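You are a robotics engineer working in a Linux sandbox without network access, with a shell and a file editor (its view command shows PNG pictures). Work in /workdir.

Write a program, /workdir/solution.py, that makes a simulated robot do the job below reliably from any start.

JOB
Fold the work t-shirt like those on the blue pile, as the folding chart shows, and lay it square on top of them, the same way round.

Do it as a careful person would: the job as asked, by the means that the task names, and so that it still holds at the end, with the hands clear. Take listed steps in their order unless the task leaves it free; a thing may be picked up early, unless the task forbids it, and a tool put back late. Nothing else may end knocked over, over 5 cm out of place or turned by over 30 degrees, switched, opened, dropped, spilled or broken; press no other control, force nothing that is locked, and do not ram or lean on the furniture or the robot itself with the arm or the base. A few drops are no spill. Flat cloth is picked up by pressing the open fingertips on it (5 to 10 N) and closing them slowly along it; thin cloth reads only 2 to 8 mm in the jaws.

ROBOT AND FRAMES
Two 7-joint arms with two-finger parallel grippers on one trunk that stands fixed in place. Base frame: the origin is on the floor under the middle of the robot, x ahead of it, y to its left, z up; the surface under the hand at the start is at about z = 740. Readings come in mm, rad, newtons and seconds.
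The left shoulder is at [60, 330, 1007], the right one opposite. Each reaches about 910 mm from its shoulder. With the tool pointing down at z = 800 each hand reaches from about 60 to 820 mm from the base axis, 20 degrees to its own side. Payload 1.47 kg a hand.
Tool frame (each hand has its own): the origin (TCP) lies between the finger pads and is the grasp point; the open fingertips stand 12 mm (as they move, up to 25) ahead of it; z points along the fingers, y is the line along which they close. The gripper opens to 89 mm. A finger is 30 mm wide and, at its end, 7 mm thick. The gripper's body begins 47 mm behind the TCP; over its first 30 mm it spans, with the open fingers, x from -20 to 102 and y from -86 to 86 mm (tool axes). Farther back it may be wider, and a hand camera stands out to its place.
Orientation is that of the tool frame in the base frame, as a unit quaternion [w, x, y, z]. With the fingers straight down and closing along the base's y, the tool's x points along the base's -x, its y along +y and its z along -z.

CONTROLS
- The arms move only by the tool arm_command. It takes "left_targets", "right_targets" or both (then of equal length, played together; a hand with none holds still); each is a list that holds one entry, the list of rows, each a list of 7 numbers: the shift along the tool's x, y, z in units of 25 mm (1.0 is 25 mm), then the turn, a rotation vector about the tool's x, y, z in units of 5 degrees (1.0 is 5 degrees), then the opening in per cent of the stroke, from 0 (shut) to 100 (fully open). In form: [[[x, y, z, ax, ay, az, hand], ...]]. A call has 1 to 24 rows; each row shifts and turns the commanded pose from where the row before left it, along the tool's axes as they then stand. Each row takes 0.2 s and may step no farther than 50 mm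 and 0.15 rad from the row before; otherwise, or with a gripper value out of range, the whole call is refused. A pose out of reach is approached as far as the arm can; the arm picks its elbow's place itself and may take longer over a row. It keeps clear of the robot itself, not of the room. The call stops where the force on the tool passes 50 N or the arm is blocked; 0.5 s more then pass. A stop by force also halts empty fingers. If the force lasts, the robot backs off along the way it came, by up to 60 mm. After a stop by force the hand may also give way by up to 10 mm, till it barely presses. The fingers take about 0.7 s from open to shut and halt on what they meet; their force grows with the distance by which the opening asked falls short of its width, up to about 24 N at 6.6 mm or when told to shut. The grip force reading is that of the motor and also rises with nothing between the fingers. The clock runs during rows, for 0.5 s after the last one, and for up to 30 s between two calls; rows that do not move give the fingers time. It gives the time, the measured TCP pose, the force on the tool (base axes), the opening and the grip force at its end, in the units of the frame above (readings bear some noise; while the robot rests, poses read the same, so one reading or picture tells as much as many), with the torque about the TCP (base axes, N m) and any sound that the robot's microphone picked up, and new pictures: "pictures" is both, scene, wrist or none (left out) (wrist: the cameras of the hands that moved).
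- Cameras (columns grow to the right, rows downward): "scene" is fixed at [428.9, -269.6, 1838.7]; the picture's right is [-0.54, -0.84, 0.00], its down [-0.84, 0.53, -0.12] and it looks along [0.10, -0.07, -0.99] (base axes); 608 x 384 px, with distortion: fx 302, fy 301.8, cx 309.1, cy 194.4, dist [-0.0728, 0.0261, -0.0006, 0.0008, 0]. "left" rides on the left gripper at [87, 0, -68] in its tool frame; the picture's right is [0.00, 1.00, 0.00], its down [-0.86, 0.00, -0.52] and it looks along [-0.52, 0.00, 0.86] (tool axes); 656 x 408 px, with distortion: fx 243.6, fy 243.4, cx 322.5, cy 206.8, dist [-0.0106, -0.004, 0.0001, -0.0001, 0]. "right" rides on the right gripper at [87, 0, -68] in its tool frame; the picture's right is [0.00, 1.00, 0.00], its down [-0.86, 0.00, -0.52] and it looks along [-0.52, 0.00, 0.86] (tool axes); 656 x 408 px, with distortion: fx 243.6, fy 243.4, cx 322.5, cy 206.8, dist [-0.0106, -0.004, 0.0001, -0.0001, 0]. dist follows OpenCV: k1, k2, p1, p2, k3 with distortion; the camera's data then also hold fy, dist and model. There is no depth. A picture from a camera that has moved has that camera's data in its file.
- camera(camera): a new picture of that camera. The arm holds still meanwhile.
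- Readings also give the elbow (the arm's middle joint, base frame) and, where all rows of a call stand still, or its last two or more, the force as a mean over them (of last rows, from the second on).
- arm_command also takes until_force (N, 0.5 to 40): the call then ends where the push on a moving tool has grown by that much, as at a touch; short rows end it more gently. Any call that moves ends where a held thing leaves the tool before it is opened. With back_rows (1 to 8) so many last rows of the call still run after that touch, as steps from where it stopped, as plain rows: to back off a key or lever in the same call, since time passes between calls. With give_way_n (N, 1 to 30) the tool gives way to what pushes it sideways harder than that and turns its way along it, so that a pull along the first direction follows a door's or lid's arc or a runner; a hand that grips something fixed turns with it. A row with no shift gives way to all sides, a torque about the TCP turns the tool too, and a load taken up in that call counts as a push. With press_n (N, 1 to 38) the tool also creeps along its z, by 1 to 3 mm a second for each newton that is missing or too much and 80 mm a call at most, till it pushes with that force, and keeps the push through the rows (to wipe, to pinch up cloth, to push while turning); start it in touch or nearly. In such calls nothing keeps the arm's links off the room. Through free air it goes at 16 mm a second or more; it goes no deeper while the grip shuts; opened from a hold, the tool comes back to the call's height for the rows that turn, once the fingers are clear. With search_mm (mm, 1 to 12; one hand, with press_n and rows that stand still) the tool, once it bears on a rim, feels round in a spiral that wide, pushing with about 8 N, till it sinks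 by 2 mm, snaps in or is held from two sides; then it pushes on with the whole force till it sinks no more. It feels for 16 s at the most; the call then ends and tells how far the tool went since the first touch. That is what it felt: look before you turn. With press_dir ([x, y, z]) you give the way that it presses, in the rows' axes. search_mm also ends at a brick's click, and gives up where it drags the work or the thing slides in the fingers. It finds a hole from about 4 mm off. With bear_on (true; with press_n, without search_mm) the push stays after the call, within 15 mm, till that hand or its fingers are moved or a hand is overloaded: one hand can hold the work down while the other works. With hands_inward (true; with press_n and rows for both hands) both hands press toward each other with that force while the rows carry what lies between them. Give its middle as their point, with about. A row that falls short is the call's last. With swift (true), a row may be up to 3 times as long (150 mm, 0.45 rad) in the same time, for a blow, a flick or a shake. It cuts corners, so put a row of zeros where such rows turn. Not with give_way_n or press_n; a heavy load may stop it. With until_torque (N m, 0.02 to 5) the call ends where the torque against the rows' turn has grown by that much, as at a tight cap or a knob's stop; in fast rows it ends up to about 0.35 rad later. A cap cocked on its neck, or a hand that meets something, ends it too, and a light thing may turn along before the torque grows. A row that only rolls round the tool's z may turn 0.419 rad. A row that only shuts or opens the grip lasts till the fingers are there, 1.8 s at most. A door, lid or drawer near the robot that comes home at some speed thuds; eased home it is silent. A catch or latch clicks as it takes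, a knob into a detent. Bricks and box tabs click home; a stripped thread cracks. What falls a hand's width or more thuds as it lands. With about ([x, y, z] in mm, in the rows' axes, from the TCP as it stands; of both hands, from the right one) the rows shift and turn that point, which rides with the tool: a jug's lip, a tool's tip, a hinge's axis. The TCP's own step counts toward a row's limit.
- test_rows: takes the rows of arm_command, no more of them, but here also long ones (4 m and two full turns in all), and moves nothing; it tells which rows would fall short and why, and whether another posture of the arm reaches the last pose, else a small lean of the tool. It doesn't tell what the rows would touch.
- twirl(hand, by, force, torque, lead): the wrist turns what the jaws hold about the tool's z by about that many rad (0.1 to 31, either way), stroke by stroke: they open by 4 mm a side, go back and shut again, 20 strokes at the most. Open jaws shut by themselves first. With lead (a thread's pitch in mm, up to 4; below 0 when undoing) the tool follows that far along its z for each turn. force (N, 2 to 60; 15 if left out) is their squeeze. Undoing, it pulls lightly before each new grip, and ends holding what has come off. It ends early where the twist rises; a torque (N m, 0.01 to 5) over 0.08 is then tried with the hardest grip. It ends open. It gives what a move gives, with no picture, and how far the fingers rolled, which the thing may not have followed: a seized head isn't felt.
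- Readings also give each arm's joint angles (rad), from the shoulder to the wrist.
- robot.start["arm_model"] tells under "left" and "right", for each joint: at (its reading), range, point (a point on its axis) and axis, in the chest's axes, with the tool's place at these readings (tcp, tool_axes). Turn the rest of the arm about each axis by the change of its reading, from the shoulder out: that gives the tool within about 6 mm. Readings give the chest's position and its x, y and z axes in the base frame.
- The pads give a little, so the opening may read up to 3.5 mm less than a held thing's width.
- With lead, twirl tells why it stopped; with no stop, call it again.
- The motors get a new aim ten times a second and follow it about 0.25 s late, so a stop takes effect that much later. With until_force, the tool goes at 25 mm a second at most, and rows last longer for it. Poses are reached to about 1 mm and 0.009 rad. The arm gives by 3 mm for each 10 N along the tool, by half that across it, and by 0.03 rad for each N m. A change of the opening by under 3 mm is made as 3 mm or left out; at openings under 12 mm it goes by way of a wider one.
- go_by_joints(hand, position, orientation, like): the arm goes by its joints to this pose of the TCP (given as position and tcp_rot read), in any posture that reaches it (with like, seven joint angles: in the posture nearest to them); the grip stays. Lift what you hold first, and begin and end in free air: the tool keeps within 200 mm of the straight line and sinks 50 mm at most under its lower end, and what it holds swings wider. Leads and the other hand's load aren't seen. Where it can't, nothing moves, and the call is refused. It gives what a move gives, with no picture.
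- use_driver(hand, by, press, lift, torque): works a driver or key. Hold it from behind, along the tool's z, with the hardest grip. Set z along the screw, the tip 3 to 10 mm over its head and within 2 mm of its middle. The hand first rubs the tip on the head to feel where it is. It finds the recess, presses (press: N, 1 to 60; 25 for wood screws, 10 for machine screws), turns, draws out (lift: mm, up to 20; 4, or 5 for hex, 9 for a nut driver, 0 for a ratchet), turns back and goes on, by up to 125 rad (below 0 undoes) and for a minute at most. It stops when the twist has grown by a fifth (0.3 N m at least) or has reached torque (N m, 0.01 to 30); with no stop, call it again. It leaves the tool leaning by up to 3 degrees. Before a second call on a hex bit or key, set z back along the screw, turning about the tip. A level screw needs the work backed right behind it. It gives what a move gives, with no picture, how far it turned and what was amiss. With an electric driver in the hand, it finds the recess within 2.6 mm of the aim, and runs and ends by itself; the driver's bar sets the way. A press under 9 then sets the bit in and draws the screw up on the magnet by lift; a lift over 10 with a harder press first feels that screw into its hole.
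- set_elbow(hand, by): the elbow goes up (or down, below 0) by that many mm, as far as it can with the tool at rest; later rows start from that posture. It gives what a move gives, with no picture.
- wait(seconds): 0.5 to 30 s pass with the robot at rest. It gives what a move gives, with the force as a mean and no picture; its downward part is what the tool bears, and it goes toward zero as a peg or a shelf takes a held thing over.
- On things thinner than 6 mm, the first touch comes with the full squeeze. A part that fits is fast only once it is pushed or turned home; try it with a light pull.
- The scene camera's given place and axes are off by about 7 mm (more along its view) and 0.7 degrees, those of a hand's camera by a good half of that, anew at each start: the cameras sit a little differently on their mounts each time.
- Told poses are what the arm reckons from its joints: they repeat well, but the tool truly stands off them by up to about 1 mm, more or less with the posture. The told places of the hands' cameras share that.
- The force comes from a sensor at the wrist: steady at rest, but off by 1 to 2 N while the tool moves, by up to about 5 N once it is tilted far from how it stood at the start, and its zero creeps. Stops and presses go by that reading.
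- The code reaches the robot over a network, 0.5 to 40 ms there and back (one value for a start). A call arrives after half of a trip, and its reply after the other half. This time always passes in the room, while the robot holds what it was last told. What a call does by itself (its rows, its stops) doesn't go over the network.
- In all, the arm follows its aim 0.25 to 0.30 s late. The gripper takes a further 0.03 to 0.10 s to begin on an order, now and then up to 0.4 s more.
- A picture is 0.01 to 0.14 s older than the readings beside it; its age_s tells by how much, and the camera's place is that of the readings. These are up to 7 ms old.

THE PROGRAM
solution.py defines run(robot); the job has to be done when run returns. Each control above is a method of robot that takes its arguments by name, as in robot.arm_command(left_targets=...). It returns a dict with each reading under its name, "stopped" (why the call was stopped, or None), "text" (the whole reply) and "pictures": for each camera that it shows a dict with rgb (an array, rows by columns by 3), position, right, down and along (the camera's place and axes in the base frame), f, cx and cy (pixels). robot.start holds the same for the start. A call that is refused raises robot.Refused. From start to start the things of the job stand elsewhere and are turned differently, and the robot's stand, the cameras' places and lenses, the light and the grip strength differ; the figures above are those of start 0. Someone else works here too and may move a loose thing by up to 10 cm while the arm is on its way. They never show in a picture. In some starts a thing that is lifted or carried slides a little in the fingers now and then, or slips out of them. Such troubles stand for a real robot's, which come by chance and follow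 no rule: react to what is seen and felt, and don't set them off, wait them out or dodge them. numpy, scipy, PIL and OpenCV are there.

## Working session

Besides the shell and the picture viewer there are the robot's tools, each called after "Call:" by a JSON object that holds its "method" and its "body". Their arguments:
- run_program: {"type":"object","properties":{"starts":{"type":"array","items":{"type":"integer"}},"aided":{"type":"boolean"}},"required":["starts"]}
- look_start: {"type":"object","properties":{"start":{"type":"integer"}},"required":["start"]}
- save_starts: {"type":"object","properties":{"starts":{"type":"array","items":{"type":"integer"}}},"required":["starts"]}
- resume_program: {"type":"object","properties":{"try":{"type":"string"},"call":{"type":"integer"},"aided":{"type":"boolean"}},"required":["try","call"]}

Start 0 reads:
time_s: 0.0
left_position: [453.4, 91.3, 1034.2]
left_tcp_rot: [0.0, 0.0, 1.0, 0.0]
left_wrist_force: [0.0, 0.0, 0.0]
left_ft_torque: [0.0, 0.0, 0.0]
left_width: 88.8
left_grip_force: 0.1
left_joint angles: [0.501, -0.065, 0.042, 1.918, 0.003, 1.286, -2.599]
left_elbow: [88.0, 312.0, 1303.0]
right_position: [555.7, -316.7, 982.1]
right_tcp_rot: [0.002, -0.001, 1.0, 0.0]
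right_wrist_force: [0.0, 0.0, 0.0]
right_ft_torque: [0.0, 0.0, 0.0]
right_width: 88.8
right_grip_force: 0.0
right_joint angles: [1.873, -0.665, -1.525, 1.866, -0.682, 1.365, -2.62]
right_elbow: [163.0, -484.9, 1238.9]
chest position: [-0.0, 0.1, 1007.0]
chest axes: [[1.0, 0.0, 0.0], [0.0, 1.0, 0.0], [0.0, 0.0, 1.0]]
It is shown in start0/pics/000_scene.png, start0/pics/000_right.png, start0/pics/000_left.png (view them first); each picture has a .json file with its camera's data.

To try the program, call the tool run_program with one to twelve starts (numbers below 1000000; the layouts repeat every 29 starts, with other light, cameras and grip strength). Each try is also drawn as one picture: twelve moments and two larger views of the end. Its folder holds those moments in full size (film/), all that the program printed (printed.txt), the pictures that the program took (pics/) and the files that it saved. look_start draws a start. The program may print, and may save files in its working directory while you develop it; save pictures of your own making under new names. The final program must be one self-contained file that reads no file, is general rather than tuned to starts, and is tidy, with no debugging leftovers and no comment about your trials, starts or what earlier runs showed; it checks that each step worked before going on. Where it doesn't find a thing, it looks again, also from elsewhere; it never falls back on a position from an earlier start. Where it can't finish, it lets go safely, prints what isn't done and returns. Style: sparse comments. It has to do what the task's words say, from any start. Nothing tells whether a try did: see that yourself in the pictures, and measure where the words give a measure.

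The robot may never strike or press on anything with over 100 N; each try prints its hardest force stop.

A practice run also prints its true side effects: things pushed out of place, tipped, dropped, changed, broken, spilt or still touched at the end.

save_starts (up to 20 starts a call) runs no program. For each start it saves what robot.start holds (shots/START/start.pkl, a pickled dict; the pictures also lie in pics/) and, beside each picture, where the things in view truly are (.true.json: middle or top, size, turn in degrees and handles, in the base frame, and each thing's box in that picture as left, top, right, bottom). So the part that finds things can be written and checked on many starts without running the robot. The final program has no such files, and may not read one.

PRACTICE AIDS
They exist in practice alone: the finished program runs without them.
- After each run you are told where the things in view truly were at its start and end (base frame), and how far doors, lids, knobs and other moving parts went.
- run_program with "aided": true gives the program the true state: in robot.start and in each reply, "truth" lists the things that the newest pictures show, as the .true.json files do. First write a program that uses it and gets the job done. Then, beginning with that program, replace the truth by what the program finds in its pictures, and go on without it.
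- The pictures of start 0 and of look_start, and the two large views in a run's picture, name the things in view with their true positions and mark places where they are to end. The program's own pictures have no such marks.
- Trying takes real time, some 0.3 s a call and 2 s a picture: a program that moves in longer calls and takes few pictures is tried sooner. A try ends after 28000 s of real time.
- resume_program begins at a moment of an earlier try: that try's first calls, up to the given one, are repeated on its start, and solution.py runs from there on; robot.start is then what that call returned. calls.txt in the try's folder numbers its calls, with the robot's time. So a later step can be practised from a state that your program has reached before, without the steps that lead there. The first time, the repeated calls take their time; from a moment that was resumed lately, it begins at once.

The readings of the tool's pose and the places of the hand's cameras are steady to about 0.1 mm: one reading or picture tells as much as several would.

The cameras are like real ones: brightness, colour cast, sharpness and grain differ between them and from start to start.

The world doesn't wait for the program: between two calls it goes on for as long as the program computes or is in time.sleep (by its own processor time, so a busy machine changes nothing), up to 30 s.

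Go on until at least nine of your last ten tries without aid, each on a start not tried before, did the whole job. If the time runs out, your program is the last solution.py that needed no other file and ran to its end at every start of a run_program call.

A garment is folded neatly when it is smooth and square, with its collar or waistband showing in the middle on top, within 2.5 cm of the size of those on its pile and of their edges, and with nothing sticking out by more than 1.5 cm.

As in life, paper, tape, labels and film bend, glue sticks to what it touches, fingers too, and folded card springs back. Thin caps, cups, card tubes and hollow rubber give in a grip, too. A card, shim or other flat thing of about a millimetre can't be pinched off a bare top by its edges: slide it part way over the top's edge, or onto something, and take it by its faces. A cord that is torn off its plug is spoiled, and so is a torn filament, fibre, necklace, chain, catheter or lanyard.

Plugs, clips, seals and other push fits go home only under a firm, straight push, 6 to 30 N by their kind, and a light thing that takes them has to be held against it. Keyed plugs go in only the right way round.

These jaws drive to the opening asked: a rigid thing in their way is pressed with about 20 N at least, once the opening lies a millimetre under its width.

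```bash
cd /workdir; ls -laR . | head -50; cat start0/pics/*.json; nproc; free -g; python3 -c "import cv2, scipy, numpy; print(cv2.__version__, scipy.__version__, numpy.__version__)"
```

```text
.:
total 16
drwxr-xr-x  4 agent agent 4096 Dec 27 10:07 .
drwxr-xr-x 22 root  root  4096 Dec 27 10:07 ..
drwxr-xr-x  2 agent agent 4096 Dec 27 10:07 pics
drwxr-xr-x  3 agent agent 4096 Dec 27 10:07 start0

./pics:
total 8
drwxr-xr-x 2 agent agent 4096 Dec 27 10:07 .
drwxr-xr-x 4 agent agent 4096 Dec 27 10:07 ..

./start0:
total 12
drwxr-xr-x 3 agent agent 4096 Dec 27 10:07 .
drwxr-xr-x 4 agent agent 4096 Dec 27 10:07 ..
drwxr-xr-x 2 agent agent 4096 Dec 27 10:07 pics

./start0/pics:
total 1016
drwxr-xr-x 2 agent agent   4096 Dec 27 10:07 .
drwxr-xr-x 3 agent agent   4096 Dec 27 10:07 ..
-rw-r--r-- 1 agent agent    271 Jan  1  1970 000_left.json
-rw-r--r-- 1 agent agent 313683 Jan  1  1970 000_left.png
-rw-r--r-- 1 agent agent    274 Jan  1  1970 000_right.json
-rw-r--r-- 1 agent agent 364580 Jan  1  1970 000_right.png
-rw-r--r-- 1 agent agent    277 Jan  1  1970 000_scene.json
-rw-r--r-- 1 agent agent 334572 Jan  1  1970 000_scene.png
{"position": [366.4, 92.1, 1102.9], "right": [0.0006, 1.0, 0.0012], "down": [0.8558, -0.0011, 0.5173], "along": [0.5173, 0.0007, -0.8558], "f": 243.6, "cx": 322.5, "cy": 206.8, "fy": 243.4, "dist": [-0.0106, -0.004, 0.0001, -0.0001, 0], "model": "radial", "age_s": 0.046}{"position": [468.4, -316.5, 1049.9], "right": [-0.0001, 1.0, 0.0007], "down": [0.8543, -0.0003, 0.5197], "along": [0.5197, 0.0007, -0.8543], "f": 243.6, "cx": 322.5, "cy": 206.8, "fy": 243.4, "dist": [-0.0106, -0.004, 0.0001, -0.0001, 0], "model": "radial", "age_s": 0.042}{"position": [428.9, -269.6, 1838.7], "right": [-0.5381, -0.8429, 0.0], "down": [-0.8367, 0.5341, -0.1211], "along":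 [0.1021, -0.0652, -0.9926], "f": 302.0, "cx": 309.1, "cy": 194.4, "fy": 301.8, "dist": [-0.0728, 0.0261, -0.0006, 0.0008, 0], "model": "radial", "age_s": 0.039}2
               total        used        free      shared  buff/cache   available
Mem:               3           0           3           0           0           3
Swap:              0           0           0
4.12.0 1.16.1 2.3.5
```

View /workdir/start0/pics/000_scene.png

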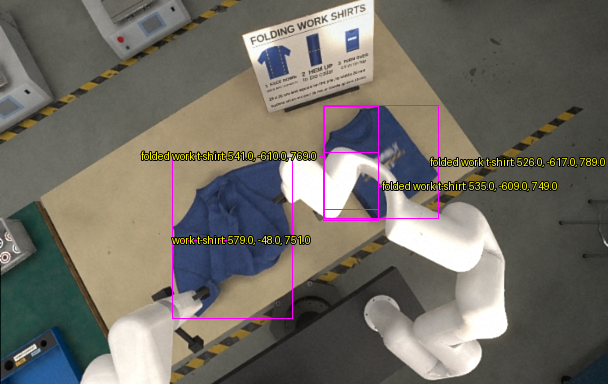

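View /workdir/start0/pics/000_right.png

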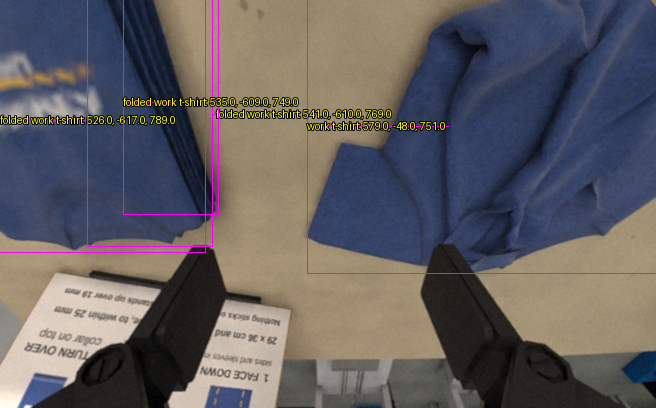

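View /workdir/start0/pics/000_left.png

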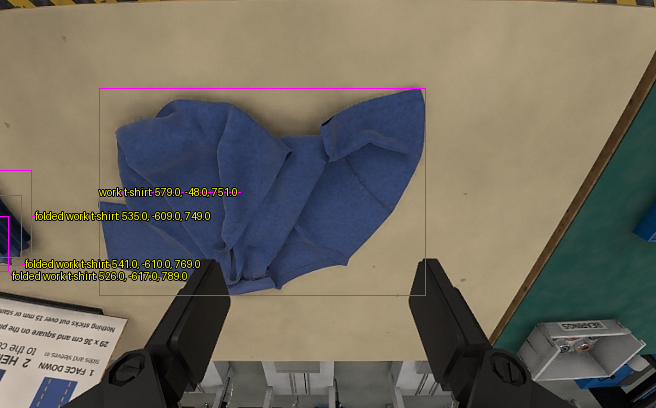

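Call:
{"method": "save_starts", "body": {"starts": [0,1,2,3,4,5,6,7,8,9,10,11,12,13,14]}}

```text
shots/0: start.pkl, pics/000_scene.true.json, pics/000_right.true.json, pics/000_left.true.json
shots/1: start.pkl, pics/000_scene.true.json, pics/000_right.true.json, pics/000_left.true.json
shots/2: start.pkl, pics/000_scene.true.json, pics/000_right.true.json, pics/000_left.true.json
shots/3: start.pkl, pics/000_scene.true.json, pics/000_right.true.json, pics/000_left.true.json
shots/4: start.pkl, pics/000_scene.true.json, pics/000_right.true.json, pics/000_left.true.json
shots/5: start.pkl, pics/000_scene.true.json, pics/000_right.true.json, pics/000_left.true.json
shots/6: start.pkl, pics/000_scene.true.json, pics/000_right.true.json, pics/000_left.true.json
shots/7: start.pkl, pics/000_scene.true.json, pics/000_right.true.json, pics/000_left.true.json
shots/8: start.pkl, pics/000_scene.true.json, pics/000_right.true.json, pics/000_left.true.json
shots/9: start.pkl, pics/000_scene.true.json, pics/000_right.true.json, pics/000_left.true.json
shots/10: start.pkl, pics/000_scene.true.json, pics/000_right.true.json, pics/000_left.true.json
shots/11: start.pkl, pics/000_scene.true.json, pics/000_right.true.json, pics/000_left.true.json
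shots/12: start.pkl, pics/000_scene.true.json, pics/000_right.true.json, pics/000_left.true.json
shots/13: start.pkl, pics/000_scene.true.json, pics/000_right.true.json, pics/000_left.true.json
shots/14: start.pkl, pics/000_scene.true.json, pics/000_right.true.json, pics/000_left.true.json
```

```bash
cd /workdir; ls -R shots/0; cat shots/0/pics/000_scene.true.json; python3 -c "
import pickle
d=pickle.load(open('shots/0/start.pkl','rb'))
for k,v in d.items():
    if k=='pictures':
        for c,p in v.items(): print(c,{a:(b if a!='rgb' else b.shape) for a,b in p.items()})
    else: print(k,repr(v))
"; pip list 2>/dev/null; which gcc g++ cc clang
```

```text
shots/0:
pics
start.pkl

shots/0/pics:
000_left.json
000_left.png
000_left.true.json
000_right.json
000_right.png
000_right.true.json
000_scene.json
000_scene.png
000_scene.true.json
{"time_s": 0.0, "things": [{"name": "work t-shirt", "centre": [579.0, -48.0, 751.0], "corners": [[448.0, -199.0, 748.0], [719.0, -344.0, 742.0], [722.0, 141.0, 742.0], [396.0, 224.0, 742.0]], "top_z": 796.0, "own_corners": [[728.0, -12.0, 766.0], [469.0, 47.0, 790.0], [733.0, -321.0, 741.0], [420.0, 236.0, 741.0]], "lies_open": 0.47, "neck": [742.0, 61.0, 742.0], "box": [172, 157, 292, 318]}, {"name": "folded work t-shirt", "centre": [526.0, -617.0, 789.0], "size": [286.0, 372.0, 20.0], "yaw": -86.0, "tilt": 0, "foot_top_z": [779.0, 799.0], "box": [324, 105, 438, 218]}, {"name": "folded work t-shirt", "centre": [541.0, -610.0, 769.0], "size": [286.0, 372.0, 20.0], "yaw": -85.0, "tilt": 0, "foot_top_z": [756.0, 781.0], "box": [323, 106, 378, 209]}, {"name": "folded work t-shirt", "centre": [535.0, -609.0, 749.0], "size": [286.0, 372.0, 20.0], "yaw": -88.0, "tilt": 0, "foot_top_z": [736.0, 762.0], "box": [323, 152, 378, 220]}]}stopped None
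text 'time_s: 0.0\nleft_position: [453.4, 91.3, 1034.2]\nleft_tcp_rot: [0.0, 0.0, 1.0, 0.0]\nleft_wrist_force: [0.0, 0.0, 0.0]\nleft_ft_torque: [0.0, 0.0, 0.0]\nleft_width: 88.8\nleft_grip_force: 0.1\nleft_joint angles: [0.501, -0.065, 0.042, 1.918, 0.003, 1.286, -2.599]\nleft_elbow: [88.0, 312.0, 1303.0]\nright_position: [555.7, -316.7, 982.1]\nright_tcp_rot: [0.002, -0.001, 1.0, 0.0]\nright_wrist_force: [0.0, 0.0, 0.0]\nright_ft_torque: [0.0, 0.0, 0.0]\nright_width: 88.8\nright_grip_force: 0.0\nright_joint angles: [1.873, -0.665, -1.525, 1.866, -0.682, 1.365, -2.62]\nright_elbow: [163.0, -484.9, 1238.9]\nchest position: [-0.0, 0.1, 1007.0]\nchest axes: [[1.0, 0.0, 0.0], [0.0, 1.0, 0.0], [0.0, 0.0, 1.0]]'
time_s 0.0
left_position [453.4, 91.3, 1034.2]
left_tcp_rot [0.0, 0.0, 1.0, 0.0]
left_wrist_force [0.0, 0.0, 0.0]
left_ft_torque [0.0, 0.0, 0.0]
left_width 88.8
left_grip_force 0.1
left_joint angles [0.501, -0.065, 0.042, 1.918, 0.003, 1.286, -2.599]
left_elbow [88.0, 312.0, 1303.0]
right_position [555.7, -316.7, 982.1]
right_tcp_rot [0.002, -0.001, 1.0, 0.0]
right_wrist_force [0.0, 0.0, 0.0]
right_ft_torque [0.0, 0.0, 0.0]
right_width 88.8
right_grip_force 0.0
right_joint angles [1.873, -0.665, -1.525, 1.866, -0.682, 1.365, -2.62]
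right_elbow [163.0, -484.9, 1238.9]
chest position [-0.0, 0.1, 1007.0]
chest axes [[1.0, 0.0, 0.0], [0.0, 1.0, 0.0], [0.0, 0.0, 1.0]]
scene {'position': array([ 428.9, -269.6, 1838.7]), 'right': array([-0.5381, -0.8429,  0.    ]), 'down': array([-0.8367,  0.5341, -0.1211]), 'along': array([ 0.1021, -0.0652, -0.9926]), 'f': 302.0, 'cx': 309.1, 'cy': 194.4, 'fy': 301.8, 'dist': array([-0.0728,  0.0261, -0.0006,  0.0008,  0.    ]), 'model': 'radial', 'age_s': 0.039, 'rgb': (384, 608, 3)}
right {'position': array([ 468.4, -316.5, 1049.9]), 'right': array([-1.e-04,  1.e+00,  7.e-04]), 'down': array([ 8.543e-01, -3.000e-04,  5.197e-01]), 'along': array([ 5.197e-01,  7.000e-04, -8.543e-01]), 'f': 243.6, 'cx': 322.5, 'cy': 206.8, 'fy': 243.4, 'dist': array([-0.0106, -0.004 ,  0.0001, -0.0001,  0.    ]), 'model': 'radial', 'age_s': 0.042, 'rgb': (408, 656, 3)}
left {'position': array([ 366.4,   92.1, 1102.9]), 'right': array([6.0e-04, 1.0e+00, 1.2e-03]), 'down': array([ 0.8558, -0.0011,  0.5173]), 'along': array([ 5.173e-01,  7.000e-04, -8.558e-01]), 'f': 243.6, 'cx': 322.5, 'cy': 206.8, 'fy': 243.4, 'dist': array([-0.0106, -0.004 ,  0.0001, -0.0001,  0.    ]), 'model': 'radial', 'age_s': 0.046, 'rgb': (408, 656, 3)}
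arm_model {'left': {'at': [0.50143, -0.06388, 0.04259, 1.91864, 0.00279, 1.28701, -2.59862], 'range': [[-3.05433, 3.05433], [-2.02458, 2.05949], [-3.05433, 3.05433], [-0.05236, 3.15905], [-3.05433, 3.05433], [-1.65806, 3.10669], [-3.05433, 3.05433]], 'point': [[60.0, 330.0, 0.0], [60.0, 330.0, 0.0], [43.6, 339.0, 292.4], [88.4, 311.9, 295.8], [388.4, 130.6, 274.2], [388.4, 130.6, 274.2], [453.4, 91.3, 177.2]], 'axis': [[0.0, 0.0, -1.0], [0.4807, 0.8769, 0.0], [0.056, -0.0307, -0.998], [0.5175, 0.8557, 0.0027], [-0.8218, 0.4961, 0.2801], [0.5168, 0.8561, 0.0], [0.0002, -0.0001, 1.0]], 'slides': [False, False, False, False, False, False, False], 'tcp': [453.4, 91.3, 27.4], 'tool_axes': [[-1.0, 0.0002, 0.0002], [0.0002, 1.0, 0.0001], [-0.0002, 0.0001, -1.0]]}, 'right': {'at': [1.87326, -0.66549, -1.52612, 1.86558, -0.68312, 1.36502, -2.62044], 'range': [[-3.05433, 3.05433], [-2.02458, 2.05949], [-3.05433, 3.05433], [-0.05236, 3.15905], [-3.05433, 3.05433], [-1.65806, 3.10669], [-3.05433, 3.05433]], 'point': [[60.0, -330.0, 0.0], [60.0, -330.0, 0.0], [113.9, -502.7, 230.5], [163.4, -485.3, 231.9], [489.1, -354.4, 221.6], [489.1, -354.4, 221.6], [555.2, -316.6, 124.8]], 'axis': [[0.0, 0.0, 1.0], [-0.9546, -0.2979, 0.0], [0.184, -0.5895, 0.7866], [-0.2767, 0.7368, 0.6169], [0.8491, 0.4881, -0.2022], [-0.4986, 0.8668, -0.0016], [0.0027, -0.0003, -1.0]], 'slides': [False, False, False, False, False, False, False], 'tcp': [555.6, -316.6, -25.0], 'tool_axes': [[-1.0, -0.0009, -0.0027], [-0.0009, 1.0, -0.0003], [0.0027, -0.0003, -1.0]]}}which: no gcc in (/usr/local/sbin:/usr/local/bin:/usr/sbin:/usr/bin:/sbin:/bin)
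which: no g++ in (/usr/local/sbin:/usr/local/bin:/usr/sbin:/usr/bin:/sbin:/bin)
which: no cc in (/usr/local/sbin:/usr/local/bin:/usr/sbin:/usr/bin:/sbin:/bin)
which: no clang in (/usr/local/sbin:/usr/local/bin:/usr/sbin:/usr/bin:/sbin:/bin)
```

Call:
{"method": "save_starts", "body": {"starts": [15,16,17,18,19,20,21,22,23,24,25,26,27,28]}}

```text
shots/15: start.pkl, pics/000_scene.true.json, pics/000_right.true.json, pics/000_left.true.json
shots/16: start.pkl, pics/000_scene.true.json, pics/000_right.true.json, pics/000_left.true.json
shots/17: start.pkl, pics/000_scene.true.json, pics/000_right.true.json, pics/000_left.true.json
shots/18: start.pkl, pics/000_scene.true.json, pics/000_right.true.json, pics/000_left.true.json
shots/19: start.pkl, pics/000_scene.true.json, pics/000_right.true.json, pics/000_left.true.json
shots/20: start.pkl, pics/000_scene.true.json, pics/000_right.true.json, pics/000_left.true.json
shots/21: start.pkl, pics/000_scene.true.json, pics/000_right.true.json, pics/000_left.true.json
shots/22: start.pkl, pics/000_scene.true.json, pics/000_right.true.json, pics/000_left.true.json
shots/23: start.pkl, pics/000_scene.true.json, pics/000_right.true.json, pics/000_left.true.json
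shots/24: start.pkl, pics/000_scene.true.json, pics/000_right.true.json, pics/000_left.true.json
shots/25: start.pkl, pics/000_scene.true.json, pics/000_right.true.json, pics/000_left.true.json
shots/26: start.pkl, pics/000_scene.true.json, pics/000_right.true.json, pics/000_left.true.json
shots/27: start.pkl, pics/000_scene.true.json, pics/000_right.true.json, pics/000_left.true.json
shots/28: start.pkl, pics/000_scene.true.json, pics/000_right.true.json, pics/000_left.true.json
```

```bash
cd /workdir; mkdir -p v dev; python3 -c "
import pickle,json,cv2,numpy as np
ims=[]
for s in range(29):
    d=pickle.load(open(f'shots/{s}/start.pkl','rb'))
    t=json.load(open(f'shots/{s}/pics/000_scene.true.json'))['things']
    p=d['pictures']['scene']
    print(s,p['position'],p['along'],p['f'],p['rgb'].shape,d['left_position'],d['right_position'],d['chest position'])
    for x in t:
        if x['name']=='work t-shirt': print('    ',x['centre'],x['lies_open'],x['top_z'],x['neck'],x['own_corners'])
        else: print('    ',x['name'],x['centre'],x.get('size'),x.get('yaw'),x.get('foot_top_z'))
    im=cv2.resize(p['rgb'][...,::-1].copy(),(608,384)); cv2.putText(im,str(s),(5,25),0,1,(0,0,255),2)
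    ims.append(im)
ims.append(ims[0]*0)
for k in range(0,30,9):
    g=(ims[k:k+9]+[ims[-1]]*9)[:9]
    cv2.imwrite(f'v/m{k}.png',np.vstack([np.hstack(g[i:i+3]) for i in range(0,9,3)]))
"; python3 -m pip list 2>/dev/null; ls $(python3 -c "import numpy,os;print(os.path.dirname(os.path.dirname(numpy.__file__)))"); python3 --version; lscpu | head -30
```

```text
0 [ 428.9 -269.6 1838.7] [ 0.1021 -0.0652 -0.9926] 302.0 (384, 608, 3) [453.4, 91.3, 1034.2] [555.7, -316.7, 982.1] [-0.0, 0.1, 1007.0]
     [579.0, -48.0, 751.0] 0.47 796.0 [742.0, 61.0, 742.0] [[728.0, -12.0, 766.0], [469.0, 47.0, 790.0], [733.0, -321.0, 741.0], [420.0, 236.0, 741.0]]
     folded work t-shirt [526.0, -617.0, 789.0] [286.0, 372.0, 20.0] -86.0 [779.0, 799.0]
     folded work t-shirt [541.0, -610.0, 769.0] [286.0, 372.0, 20.0] -85.0 [756.0, 781.0]
     folded work t-shirt [535.0, -609.0, 749.0] [286.0, 372.0, 20.0] -88.0 [736.0, 762.0]
1 [-176.5  175.3 1526.3] [ 0.6296 -0.4731 -0.6163] 483.4 (384, 608, 3) [476.3, 120.6, 981.5] [406.2, -222.2, 1056.8] [-0.1, 0.1, 1006.7]
     [406.0, -12.0, 751.0] 0.47 796.0 [571.0, 94.0, 742.0] [[555.0, 20.0, 766.0], [297.0, 84.0, 790.0], [556.0, -288.0, 741.0], [252.0, 273.0, 741.0]]
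2 [ 279.3 -305.9 1874.5] [ 0.1678 -0.0453 -0.9848] 369.2 (384, 608, 3) [440.2, 141.6, 1007.2] [414.9, -203.3, 1016.9] [0.2, 0.1, 1006.9]
     [445.0, -21.0, 751.0] 0.47 796.0 [597.0, 103.0, 742.0] [[590.0, 29.0, 766.0], [326.0, 62.0, 790.0], [625.0, -278.0, 741.0], [259.0, 246.0, 741.0]]
     folded work t-shirt [449.0, -570.0, 789.0] [286.0, 372.0, 20.0] -79.0 [779.0, 799.0]
     folded work t-shirt [463.0, -566.0, 769.0] [286.0, 372.0, 20.0] -78.0 [756.0, 781.0]
3 [ 329.2 -122.5 1891. ] [ 0.2395 -0.1522 -0.9589] 326.6 (384, 608, 3) [427.2, 178.3, 1044.0] [435.0, -158.0, 1046.0] [0.0, -0.1, 1007.1]
     [570.0, -8.0, 751.0] 0.47 796.0 [728.0, 109.0, 742.0] [[717.0, 35.0, 766.0], [455.0, 81.0, 790.0], [738.0, -273.0, 741.0], [397.0, 267.0, 741.0]]
4 [ 272.4 -159.3 1849.2] [ 0.1592 -0.0967 -0.9825] 334.2 (384, 608, 3) [491.4, 209.5, 994.7] [412.5, -209.8, 1088.8] [0.0, 0.1, 1007.0]
     [469.0, 15.0, 751.0] 0.47 796.0 [636.0, 118.0, 742.0] [[619.0, 46.0, 766.0], [362.0, 113.0, 790.0], [615.0, -263.0, 741.0], [319.0, 303.0, 741.0]]
5 [  88.6 -935.7 1463.1] [ 0.5341  0.6388 -0.5538] 453.0 (384, 608, 3) [545.8, 307.7, 983.3] [448.5, -113.0, 1028.1] [0.1, -0.1, 1007.0]
     [570.0, 93.0, 751.0] 0.47 796.0 [760.0, 140.0, 742.0] [[722.0, 76.0, 766.0], [497.0, 218.0, 790.0], [624.0, -217.0, 741.0], [515.0, 413.0, 741.0]]
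     folded work t-shirt [526.0, -477.0, 789.0] [286.0, 372.0, 20.0] -86.0 [779.0, 799.0]
6 [ 145.1 -216.4 1830.3] [ 0.3062 -0.0414 -0.9511] 429.3 (384, 608, 3) [426.1, 181.1, 1023.9] [372.7, -119.7, 1085.9] [-0.0, 0.1, 1007.1]
     [445.0, 88.0, 751.0] 0.47 796.0 [625.0, 167.0, 742.0] [[598.0, 97.0, 766.0], [353.0, 200.0, 790.0], [550.0, -208.0, 741.0], [338.0, 394.0, 741.0]]
7 [  45.4 -434.8 2185.1] [ 0.3371  0.0773 -0.9383] 483.4 (384, 608, 3) [432.3, 165.4, 1009.5] [406.0, -222.6, 1046.9] [0.1, -0.1, 1007.0]
     [440.0, 14.0, 751.0] 0.47 796.0 [623.0, 87.0, 742.0] [[594.0, 18.0, 766.0], [352.0, 128.0, 790.0], [537.0, -285.0, 741.0], [342.0, 323.0, 741.0]]
     folded work t-shirt [469.0, -556.0, 789.0] [286.0, 372.0, 20.0] -85.0 [779.0, 799.0]
     folded work t-shirt [484.0, -548.0, 769.0] [286.0, 372.0, 20.0] -84.0 [756.0, 781.0]
     folded work t-shirt [478.0, -546.0, 749.0] [286.0, 372.0, 20.0] -87.0 [736.0, 762.0]
8 [ 141.4 -281.2 1871.6] [ 0.3726 -0.0802 -0.9245] 403.8 (384, 608, 3) [372.7, 120.4, 1072.1] [412.1, -210.0, 1056.5] [-0.1, -0.0, 1007.1]
     [485.0, -43.0, 751.0] 0.47 796.0 [635.0, 83.0, 742.0] [[629.0, 8.0, 766.0], [365.0, 38.0, 790.0], [669.0, -298.0, 741.0], [295.0, 221.0, 741.0]]
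9 [  54.2 -775.  1663.1] [ 0.526   0.3861 -0.7578] 483.4 (384, 608, 3) [432.6, 164.5, 1039.1] [369.5, -130.3, 1078.2] [-0.1, 0.0, 1007.1]
     [391.0, -26.0, 751.0] 0.47 796.0 [557.0, 78.0, 742.0] [[541.0, 5.0, 766.0], [283.0, 71.0, 790.0], [537.0, -304.0, 741.0], [240.0, 262.0, 741.0]]
10 [ 107.2 -472.2 1805.3] [ 0.4094  0.2019 -0.8898] 461.7 (384, 608, 3) [429.5, 170.7, 1048.8] [550.5, -257.9, 1004.9] [0.0, -0.2, 1007.0]
     [418.0, 57.0, 751.0] 0.47 796.0 [587.0, 157.0, 742.0] [[569.0, 84.0, 766.0], [313.0, 158.0, 790.0], [557.0, -224.0, 741.0], [275.0, 349.0, 741.0]]
     folded work t-shirt [414.0, -558.0, 789.0] [286.0, 372.0, 20.0] -92.0 [779.0, 799.0]
     folded work t-shirt [431.0, -559.0, 769.0] [286.0, 372.0, 20.0] -90.0 [756.0, 781.0]
     folding chart [761.0, -555.0, 875.0] [424.0, 169.0, 269.0] -92.0 [740.0, 1009.0]
     folded work t-shirt [425.0, -556.0, 749.0] [286.0, 372.0, 20.0] -93.0 [736.0, 762.0]
11 [ 204.  -481.8 1806.3] [ 0.3464  0.2485 -0.9046] 437.0 (384, 608, 3) [443.4, 132.8, 1057.5] [576.8, -221.2, 984.5] [0.0, 0.1, 1006.9]
     [479.0, 3.0, 751.0] 0.47 796.0 [624.0, 135.0, 742.0] [[621.0, 60.0, 766.0], [356.0, 80.0, 790.0], [673.0, -244.0, 741.0], [279.0, 259.0, 741.0]]
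     folded work t-shirt [489.0, -524.0, 789.0] [286.0, 372.0, 20.0] -95.0 [779.0, 799.0]
     folded work t-shirt [506.0, -530.0, 769.0] [286.0, 372.0, 20.0] -94.0 [756.0, 781.0]
     folded work t-shirt [499.0, -528.0, 749.0] [286.0, 372.0, 20.0] -97.0 [736.0, 762.0]
     folding chart [840.0, -525.0, 875.0] [424.0, 169.0, 269.0] -95.0 [740.0, 1009.0]
12 [  187.7 -1002.1  1431.3] [ 0.4475  0.6991 -0.5577] 483.4 (384, 608, 3) [498.5, 199.5, 987.5] [421.4, -190.5, 1069.4] [-0.1, 0.0, 1007.0]
     [479.0, 5.0, 751.0] 0.47 796.0 [662.0, 76.0, 742.0] [[632.0, 7.0, 766.0], [391.0, 121.0, 790.0], [571.0, -295.0, 741.0], [384.0, 316.0, 741.0]]
     folded work t-shirt [457.0, -532.0, 789.0] [286.0, 372.0, 20.0] -87.0 [779.0, 799.0]
13 [ 152.6   49.3 1798. ] [ 0.338  -0.2274 -0.9132] 366.5 (384, 608, 3) [445.6, 216.4, 1008.3] [367.7, -134.9, 1087.0] [-0.2, -0.1, 1006.9]
     [421.0, 86.0, 751.0] 0.48 796.0 [590.0, 185.0, 742.0] [[572.0, 112.0, 766.0], [316.0, 186.0, 790.0], [560.0, -196.0, 741.0], [278.0, 377.0, 741.0]]
14 [ 351.4 -256.2 1840. ] [ 0.1875 -0.0702 -0.9798] 354.8 (384, 608, 3) [452.0, 100.6, 996.2] [448.8, -263.1, 1030.1] [0.0, 0.1, 1006.9]
     [481.0, -60.0, 751.0] 0.47 796.0 [651.0, 38.0, 742.0] [[632.0, -34.0, 766.0], [377.0, 40.0, 790.0], [618.0, -342.0, 741.0], [339.0, 232.0, 741.0]]
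     folded work t-shirt [542.0, -546.0, 789.0] [286.0, 372.0, 20.0] -97.0 [779.0, 799.0]
     folded work t-shirt [558.0, -554.0, 769.0] [286.0, 372.0, 20.0] -96.0 [756.0, 781.0]
     folded work t-shirt [552.0, -549.0, 749.0] [286.0, 372.0, 20.0] -98.0 [736.0, 762.0]
15 [-254.9 -859.6 1933.6] [ 0.5691  0.3955 -0.7209] 483.4 (384, 608, 3) [485.1, 222.0, 998.1] [411.8, -210.1, 1043.8] [-0.2, -0.0, 1006.8]
     [438.0, 26.0, 751.0] 0.47 796.0 [602.0, 134.0, 742.0] [[587.0, 60.0, 766.0], [328.0, 122.0, 790.0], [590.0, -248.0, 741.0], [281.0, 311.0, 741.0]]
     folded work t-shirt [422.0, -544.0, 789.0] [286.0, 372.0, 20.0] -93.0 [779.0, 799.0]
     folded work t-shirt [439.0, -547.0, 769.0] [286.0, 372.0, 20.0] -92.0 [756.0, 781.0]
     folded work t-shirt [432.0, -544.0, 749.0] [286.0, 372.0, 20.0] -95.0 [736.0, 762.0]
16 [-1.8000e+00 -4.3780e+02  2.1443e+03] [ 0.3604  0.0625 -0.9307] 483.4 (384, 608, 3) [377.8, 103.1, 1073.3] [406.0, -222.4, 1059.0] [-0.1, 0.1, 1006.9]
     [481.0, -22.0, 751.0] 0.47 796.0 [646.0, 84.0, 742.0] [[630.0, 11.0, 766.0], [372.0, 74.0, 790.0], [631.0, -298.0, 741.0], [326.0, 263.0, 741.0]]
     folded work t-shirt [453.0, -574.0, 789.0] [286.0, 372.0, 20.0] -99.0 [779.0, 799.0]
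17 [ 258.4 -214.9 1870.3] [ 0.222  -0.0631 -0.973 ] 353.9 (384, 608, 3) [447.0, 120.7, 1058.7] [435.3, -157.7, 1045.0] [0.0, -0.1, 1007.1]
     [486.0, 18.0, 751.0] 0.47 796.0 [638.0, 142.0, 742.0] [[631.0, 68.0, 766.0], [367.0, 101.0, 790.0], [666.0, -239.0, 741.0], [300.0, 284.0, 741.0]]
18 [  455.5 -1355.7  1093.5] [ 0.1649  0.9552 -0.2458] 483.4 (384, 608, 3) [460.0, 48.1, 1008.1] [406.9, -345.6, 1034.8] [-0.1, -0.2, 1006.9]
     [474.0, -65.0, 751.0] 0.47 796.0 [629.0, 55.0, 742.0] [[620.0, -20.0, 766.0], [357.0, 21.0, 790.0], [647.0, -327.0, 741.0], [295.0, 206.0, 741.0]]
     folded work t-shirt [479.0, -612.0, 789.0] [286.0, 372.0, 20.0] -95.0 [779.0, 799.0]
     folded work t-shirt [496.0, -618.0, 769.0] [286.0, 372.0, 20.0] -94.0 [756.0, 781.0]
     folded work t-shirt [489.0, -615.0, 749.0] [286.0, 372.0, 20.0] -97.0 [736.0, 762.0]
19 [ 365.6 -382.1 1857.4] [ 0.2426  0.0509 -0.9688] 483.4 (384, 608, 3) [376.8, 105.3, 1089.9] [524.4, -256.7, 1006.3] [0.0, -0.0, 1007.0]
     [530.0, -23.0, 751.0] 0.47 796.0 [689.0, 92.0, 742.0] [[678.0, 18.0, 766.0], [416.0, 68.0, 790.0], [694.0, -290.0, 741.0], [361.0, 255.0, 741.0]]
     folded work t-shirt [528.0, -596.0, 789.0] [286.0, 372.0, 20.0] -90.0 [779.0, 799.0]
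     folded work t-shirt [544.0, -595.0, 769.0] [286.0, 372.0, 20.0] -89.0 [756.0, 781.0]
     folded work t-shirt [539.0, -593.0, 749.0] [286.0, 372.0, 20.0] -92.0 [736.0, 762.0]
20 [  88.  -388.7 1844.4] [ 0.3786 -0.0279 -0.9251] 465.5 (384, 608, 3) [456.7, 75.9, 1039.7] [423.1, -300.2, 1023.3] [-0.0, -0.2, 1007.0]
     [453.0, -121.0, 751.0] 0.47 796.0 [620.0, -18.0, 742.0] [[603.0, -91.0, 766.0], [346.0, -23.0, 790.0], [598.0, -399.0, 741.0], [303.0, 167.0, 741.0]]
     folded work t-shirt [435.0, -609.0, 789.0] [286.0, 372.0, 20.0] -88.0 [779.0, 799.0]
     folded work t-shirt [450.0, -605.0, 769.0] [286.0, 372.0, 20.0] -87.0 [756.0, 781.0]
     folded work t-shirt [444.0, -603.0, 749.0] [286.0, 372.0, 20.0] -90.0 [736.0, 762.0]
21 [ -106.6 -1256.4  1706.3] [ 0.4827  0.6512 -0.5856] 483.4 (384, 608, 3) [385.3, 72.3, 1052.7] [384.3, -352.2, 1054.6] [-0.1, 0.1, 1007.0]
     [460.0, -82.0, 751.0] 0.47 796.0 [636.0, 6.0, 742.0] [[612.0, -65.0, 766.0], [363.0, 25.0, 790.0], [580.0, -372.0, 741.0], [338.0, 219.0, 741.0]]
     folded work t-shirt [465.0, -642.0, 789.0] [286.0, 372.0, 20.0] -96.0 [779.0, 799.0]
     folded work t-shirt [482.0, -650.0, 769.0] [286.0, 372.0, 20.0] -95.0 [756.0, 781.0]
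     folded work t-shirt [476.0, -646.0, 749.0] [286.0, 372.0, 20.0] -98.0 [736.0, 762.0]
22 [ 135.4 -360.  1877. ] [ 0.3047 -0.0668 -0.9501] 421.0 (384, 608, 3) [460.2, 50.6, 1011.3] [383.1, -259.4, 1091.3] [-0.1, -0.0, 1007.0]
     [447.0, -110.0, 751.0] 0.47 796.0 [624.0, -25.0, 742.0] [[600.0, -95.0, 766.0], [351.0, -1.0, 790.0], [562.0, -402.0, 741.0], [329.0, 193.0, 741.0]]
23 [ 260.4 -904.2 1543.4] [ 0.2639  0.6809 -0.6832] 442.7 (384, 608, 3) [445.9, 219.5, 1066.3] [475.2, -120.8, 1038.1] [0.1, 0.2, 1006.9]
     [476.0, 64.0, 751.0] 0.47 796.0 [663.0, 124.0, 742.0] [[629.0, 57.0, 766.0], [396.0, 185.0, 790.0], [550.0, -241.0, 741.0], [400.0, 380.0, 741.0]]
24 [ 328.4 -254.9 1826.9] [ 0.151  -0.0688 -0.9861] 315.0 (384, 608, 3) [461.8, 28.9, 1012.8] [452.6, -372.3, 1016.0] [-0.1, -0.0, 1006.7]
     [474.0, -70.0, 751.0] 0.47 796.0 [649.0, 20.0, 742.0] [[626.0, -52.0, 766.0], [375.0, 36.0, 790.0], [598.0, -359.0, 741.0], [347.0, 229.0, 741.0]]
     folded work t-shirt [453.0, -651.0, 789.0] [286.0, 372.0, 20.0] -96.0 [779.0, 799.0]
     folded work t-shirt [470.0, -658.0, 769.0] [286.0, 372.0, 20.0] -95.0 [756.0, 781.0]
     folded work t-shirt [464.0, -655.0, 749.0] [286.0, 372.0, 20.0] -97.0 [736.0, 762.0]
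25 [ 227.8  -57.9 1824.5] [ 0.2803 -0.2159 -0.9353] 341.4 (384, 608, 3) [448.4, 115.2, 985.1] [412.6, -209.8, 1089.6] [0.1, -0.0, 1007.1]
     [415.0, -47.0, 751.0] 0.47 796.0 [597.0, 27.0, 742.0] [[569.0, -42.0, 766.0], [326.0, 66.0, 790.0], [514.0, -345.0, 741.0], [314.0, 261.0, 741.0]]
26 [ 168.6 -387.1 1814.7] [ 0.3348  0.1422 -0.9315] 483.4 (384, 608, 3) [427.1, 178.2, 1072.0] [445.1, -126.4, 1013.5] [0.0, 0.0, 1007.0]
     [445.0, 27.0, 751.0] 0.47 796.0 [615.0, 125.0, 742.0] [[596.0, 52.0, 766.0], [341.0, 128.0, 790.0], [582.0, -256.0, 741.0], [304.0, 319.0, 741.0]]
     folded work t-shirt [422.0, -459.0, 789.0] [286.0, 372.0, 20.0] -88.0 [779.0, 799.0]
     folded work t-shirt [437.0, -455.0, 769.0] [286.0, 372.0, 20.0] -87.0 [756.0, 781.0]
     folded work t-shirt [431.0, -453.0, 749.0] [286.0, 372.0, 20.0] -90.0 [736.0, 762.0]
27 [  176.6 -1118.4  1580.7] [ 0.4189  0.6254 -0.6583] 451.0 (384, 608, 3) [389.5, 39.8, 1090.8] [451.1, -396.6, 1053.4] [-0.0, -0.1, 1006.8]
     [527.0, -84.0, 751.0] 0.47 796.0 [694.0, 19.0, 742.0] [[677.0, -54.0, 766.0], [420.0, 14.0, 790.0], [672.0, -362.0, 741.0], [377.0, 205.0, 741.0]]
     folded work t-shirt [474.0, -619.0, 789.0] [286.0, 372.0, 20.0] -94.0 [779.0, 799.0]
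     folded work t-shirt [491.0, -623.0, 769.0] [286.0, 372.0, 20.0] -93.0 [756.0, 781.0]
     folded work t-shirt [484.0, -621.0, 749.0] [286.0, 372.0, 20.0] -95.0 [736.0, 762.0]
28 [ -76.7  207.5 1552.6] [ 0.6345 -0.4303 -0.6421] 483.4 (384, 608, 3) [521.0, 95.7, 1029.5] [505.5, -359.8, 995.6] [-0.1, -0.1, 1006.9]
     [433.0, -54.0, 751.0] 0.47 796.0 [595.0, 56.0, 742.0] [[581.0, -17.0, 766.0], [322.0, 39.0, 790.0], [590.0, -326.0, 741.0], [271.0, 228.0, 741.0]]
     folded work t-shirt [438.0, -655.0, 789.0] [286.0, 372.0, 20.0] -81.0 [779.0, 799.0]
     folded work t-shirt [452.0, -650.0, 769.0] [286.0, 372.0, 20.0] -80.0 [756.0, 781.0]
     folded work t-shirt [446.0, -642.0, 749.0] [286.0, 372.0, 20.0] -83.0 [736.0, 762.0]
OpenGL
PIL
__pycache__
absl
absl_py-2.2.2.dist-info
etils
etils-1.12.0.dist-info
fsspec
fsspec-2024.12.0.dist-info
glfw
glfw-2.10.0.dist-info
importlib_resources
importlib_resources-6.4.4.dist-info
mujoco
mujoco-3.10.0.dist-info
mujoco.libs
numpy
numpy-2.3.5.dist-info
numpy.libs
pillow-12.3.0.dist-info
pillow.libs
pyopengl-3.1.10.dist-info
scipy
scipy-1.16.1.dist-info
scipy.libs
typing_extensions-4.15.0.dist-info
typing_extensions.py
zipp
zipp-3.21.0.dist-info
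Python 3.13.15bash: lscpu: command not found
```

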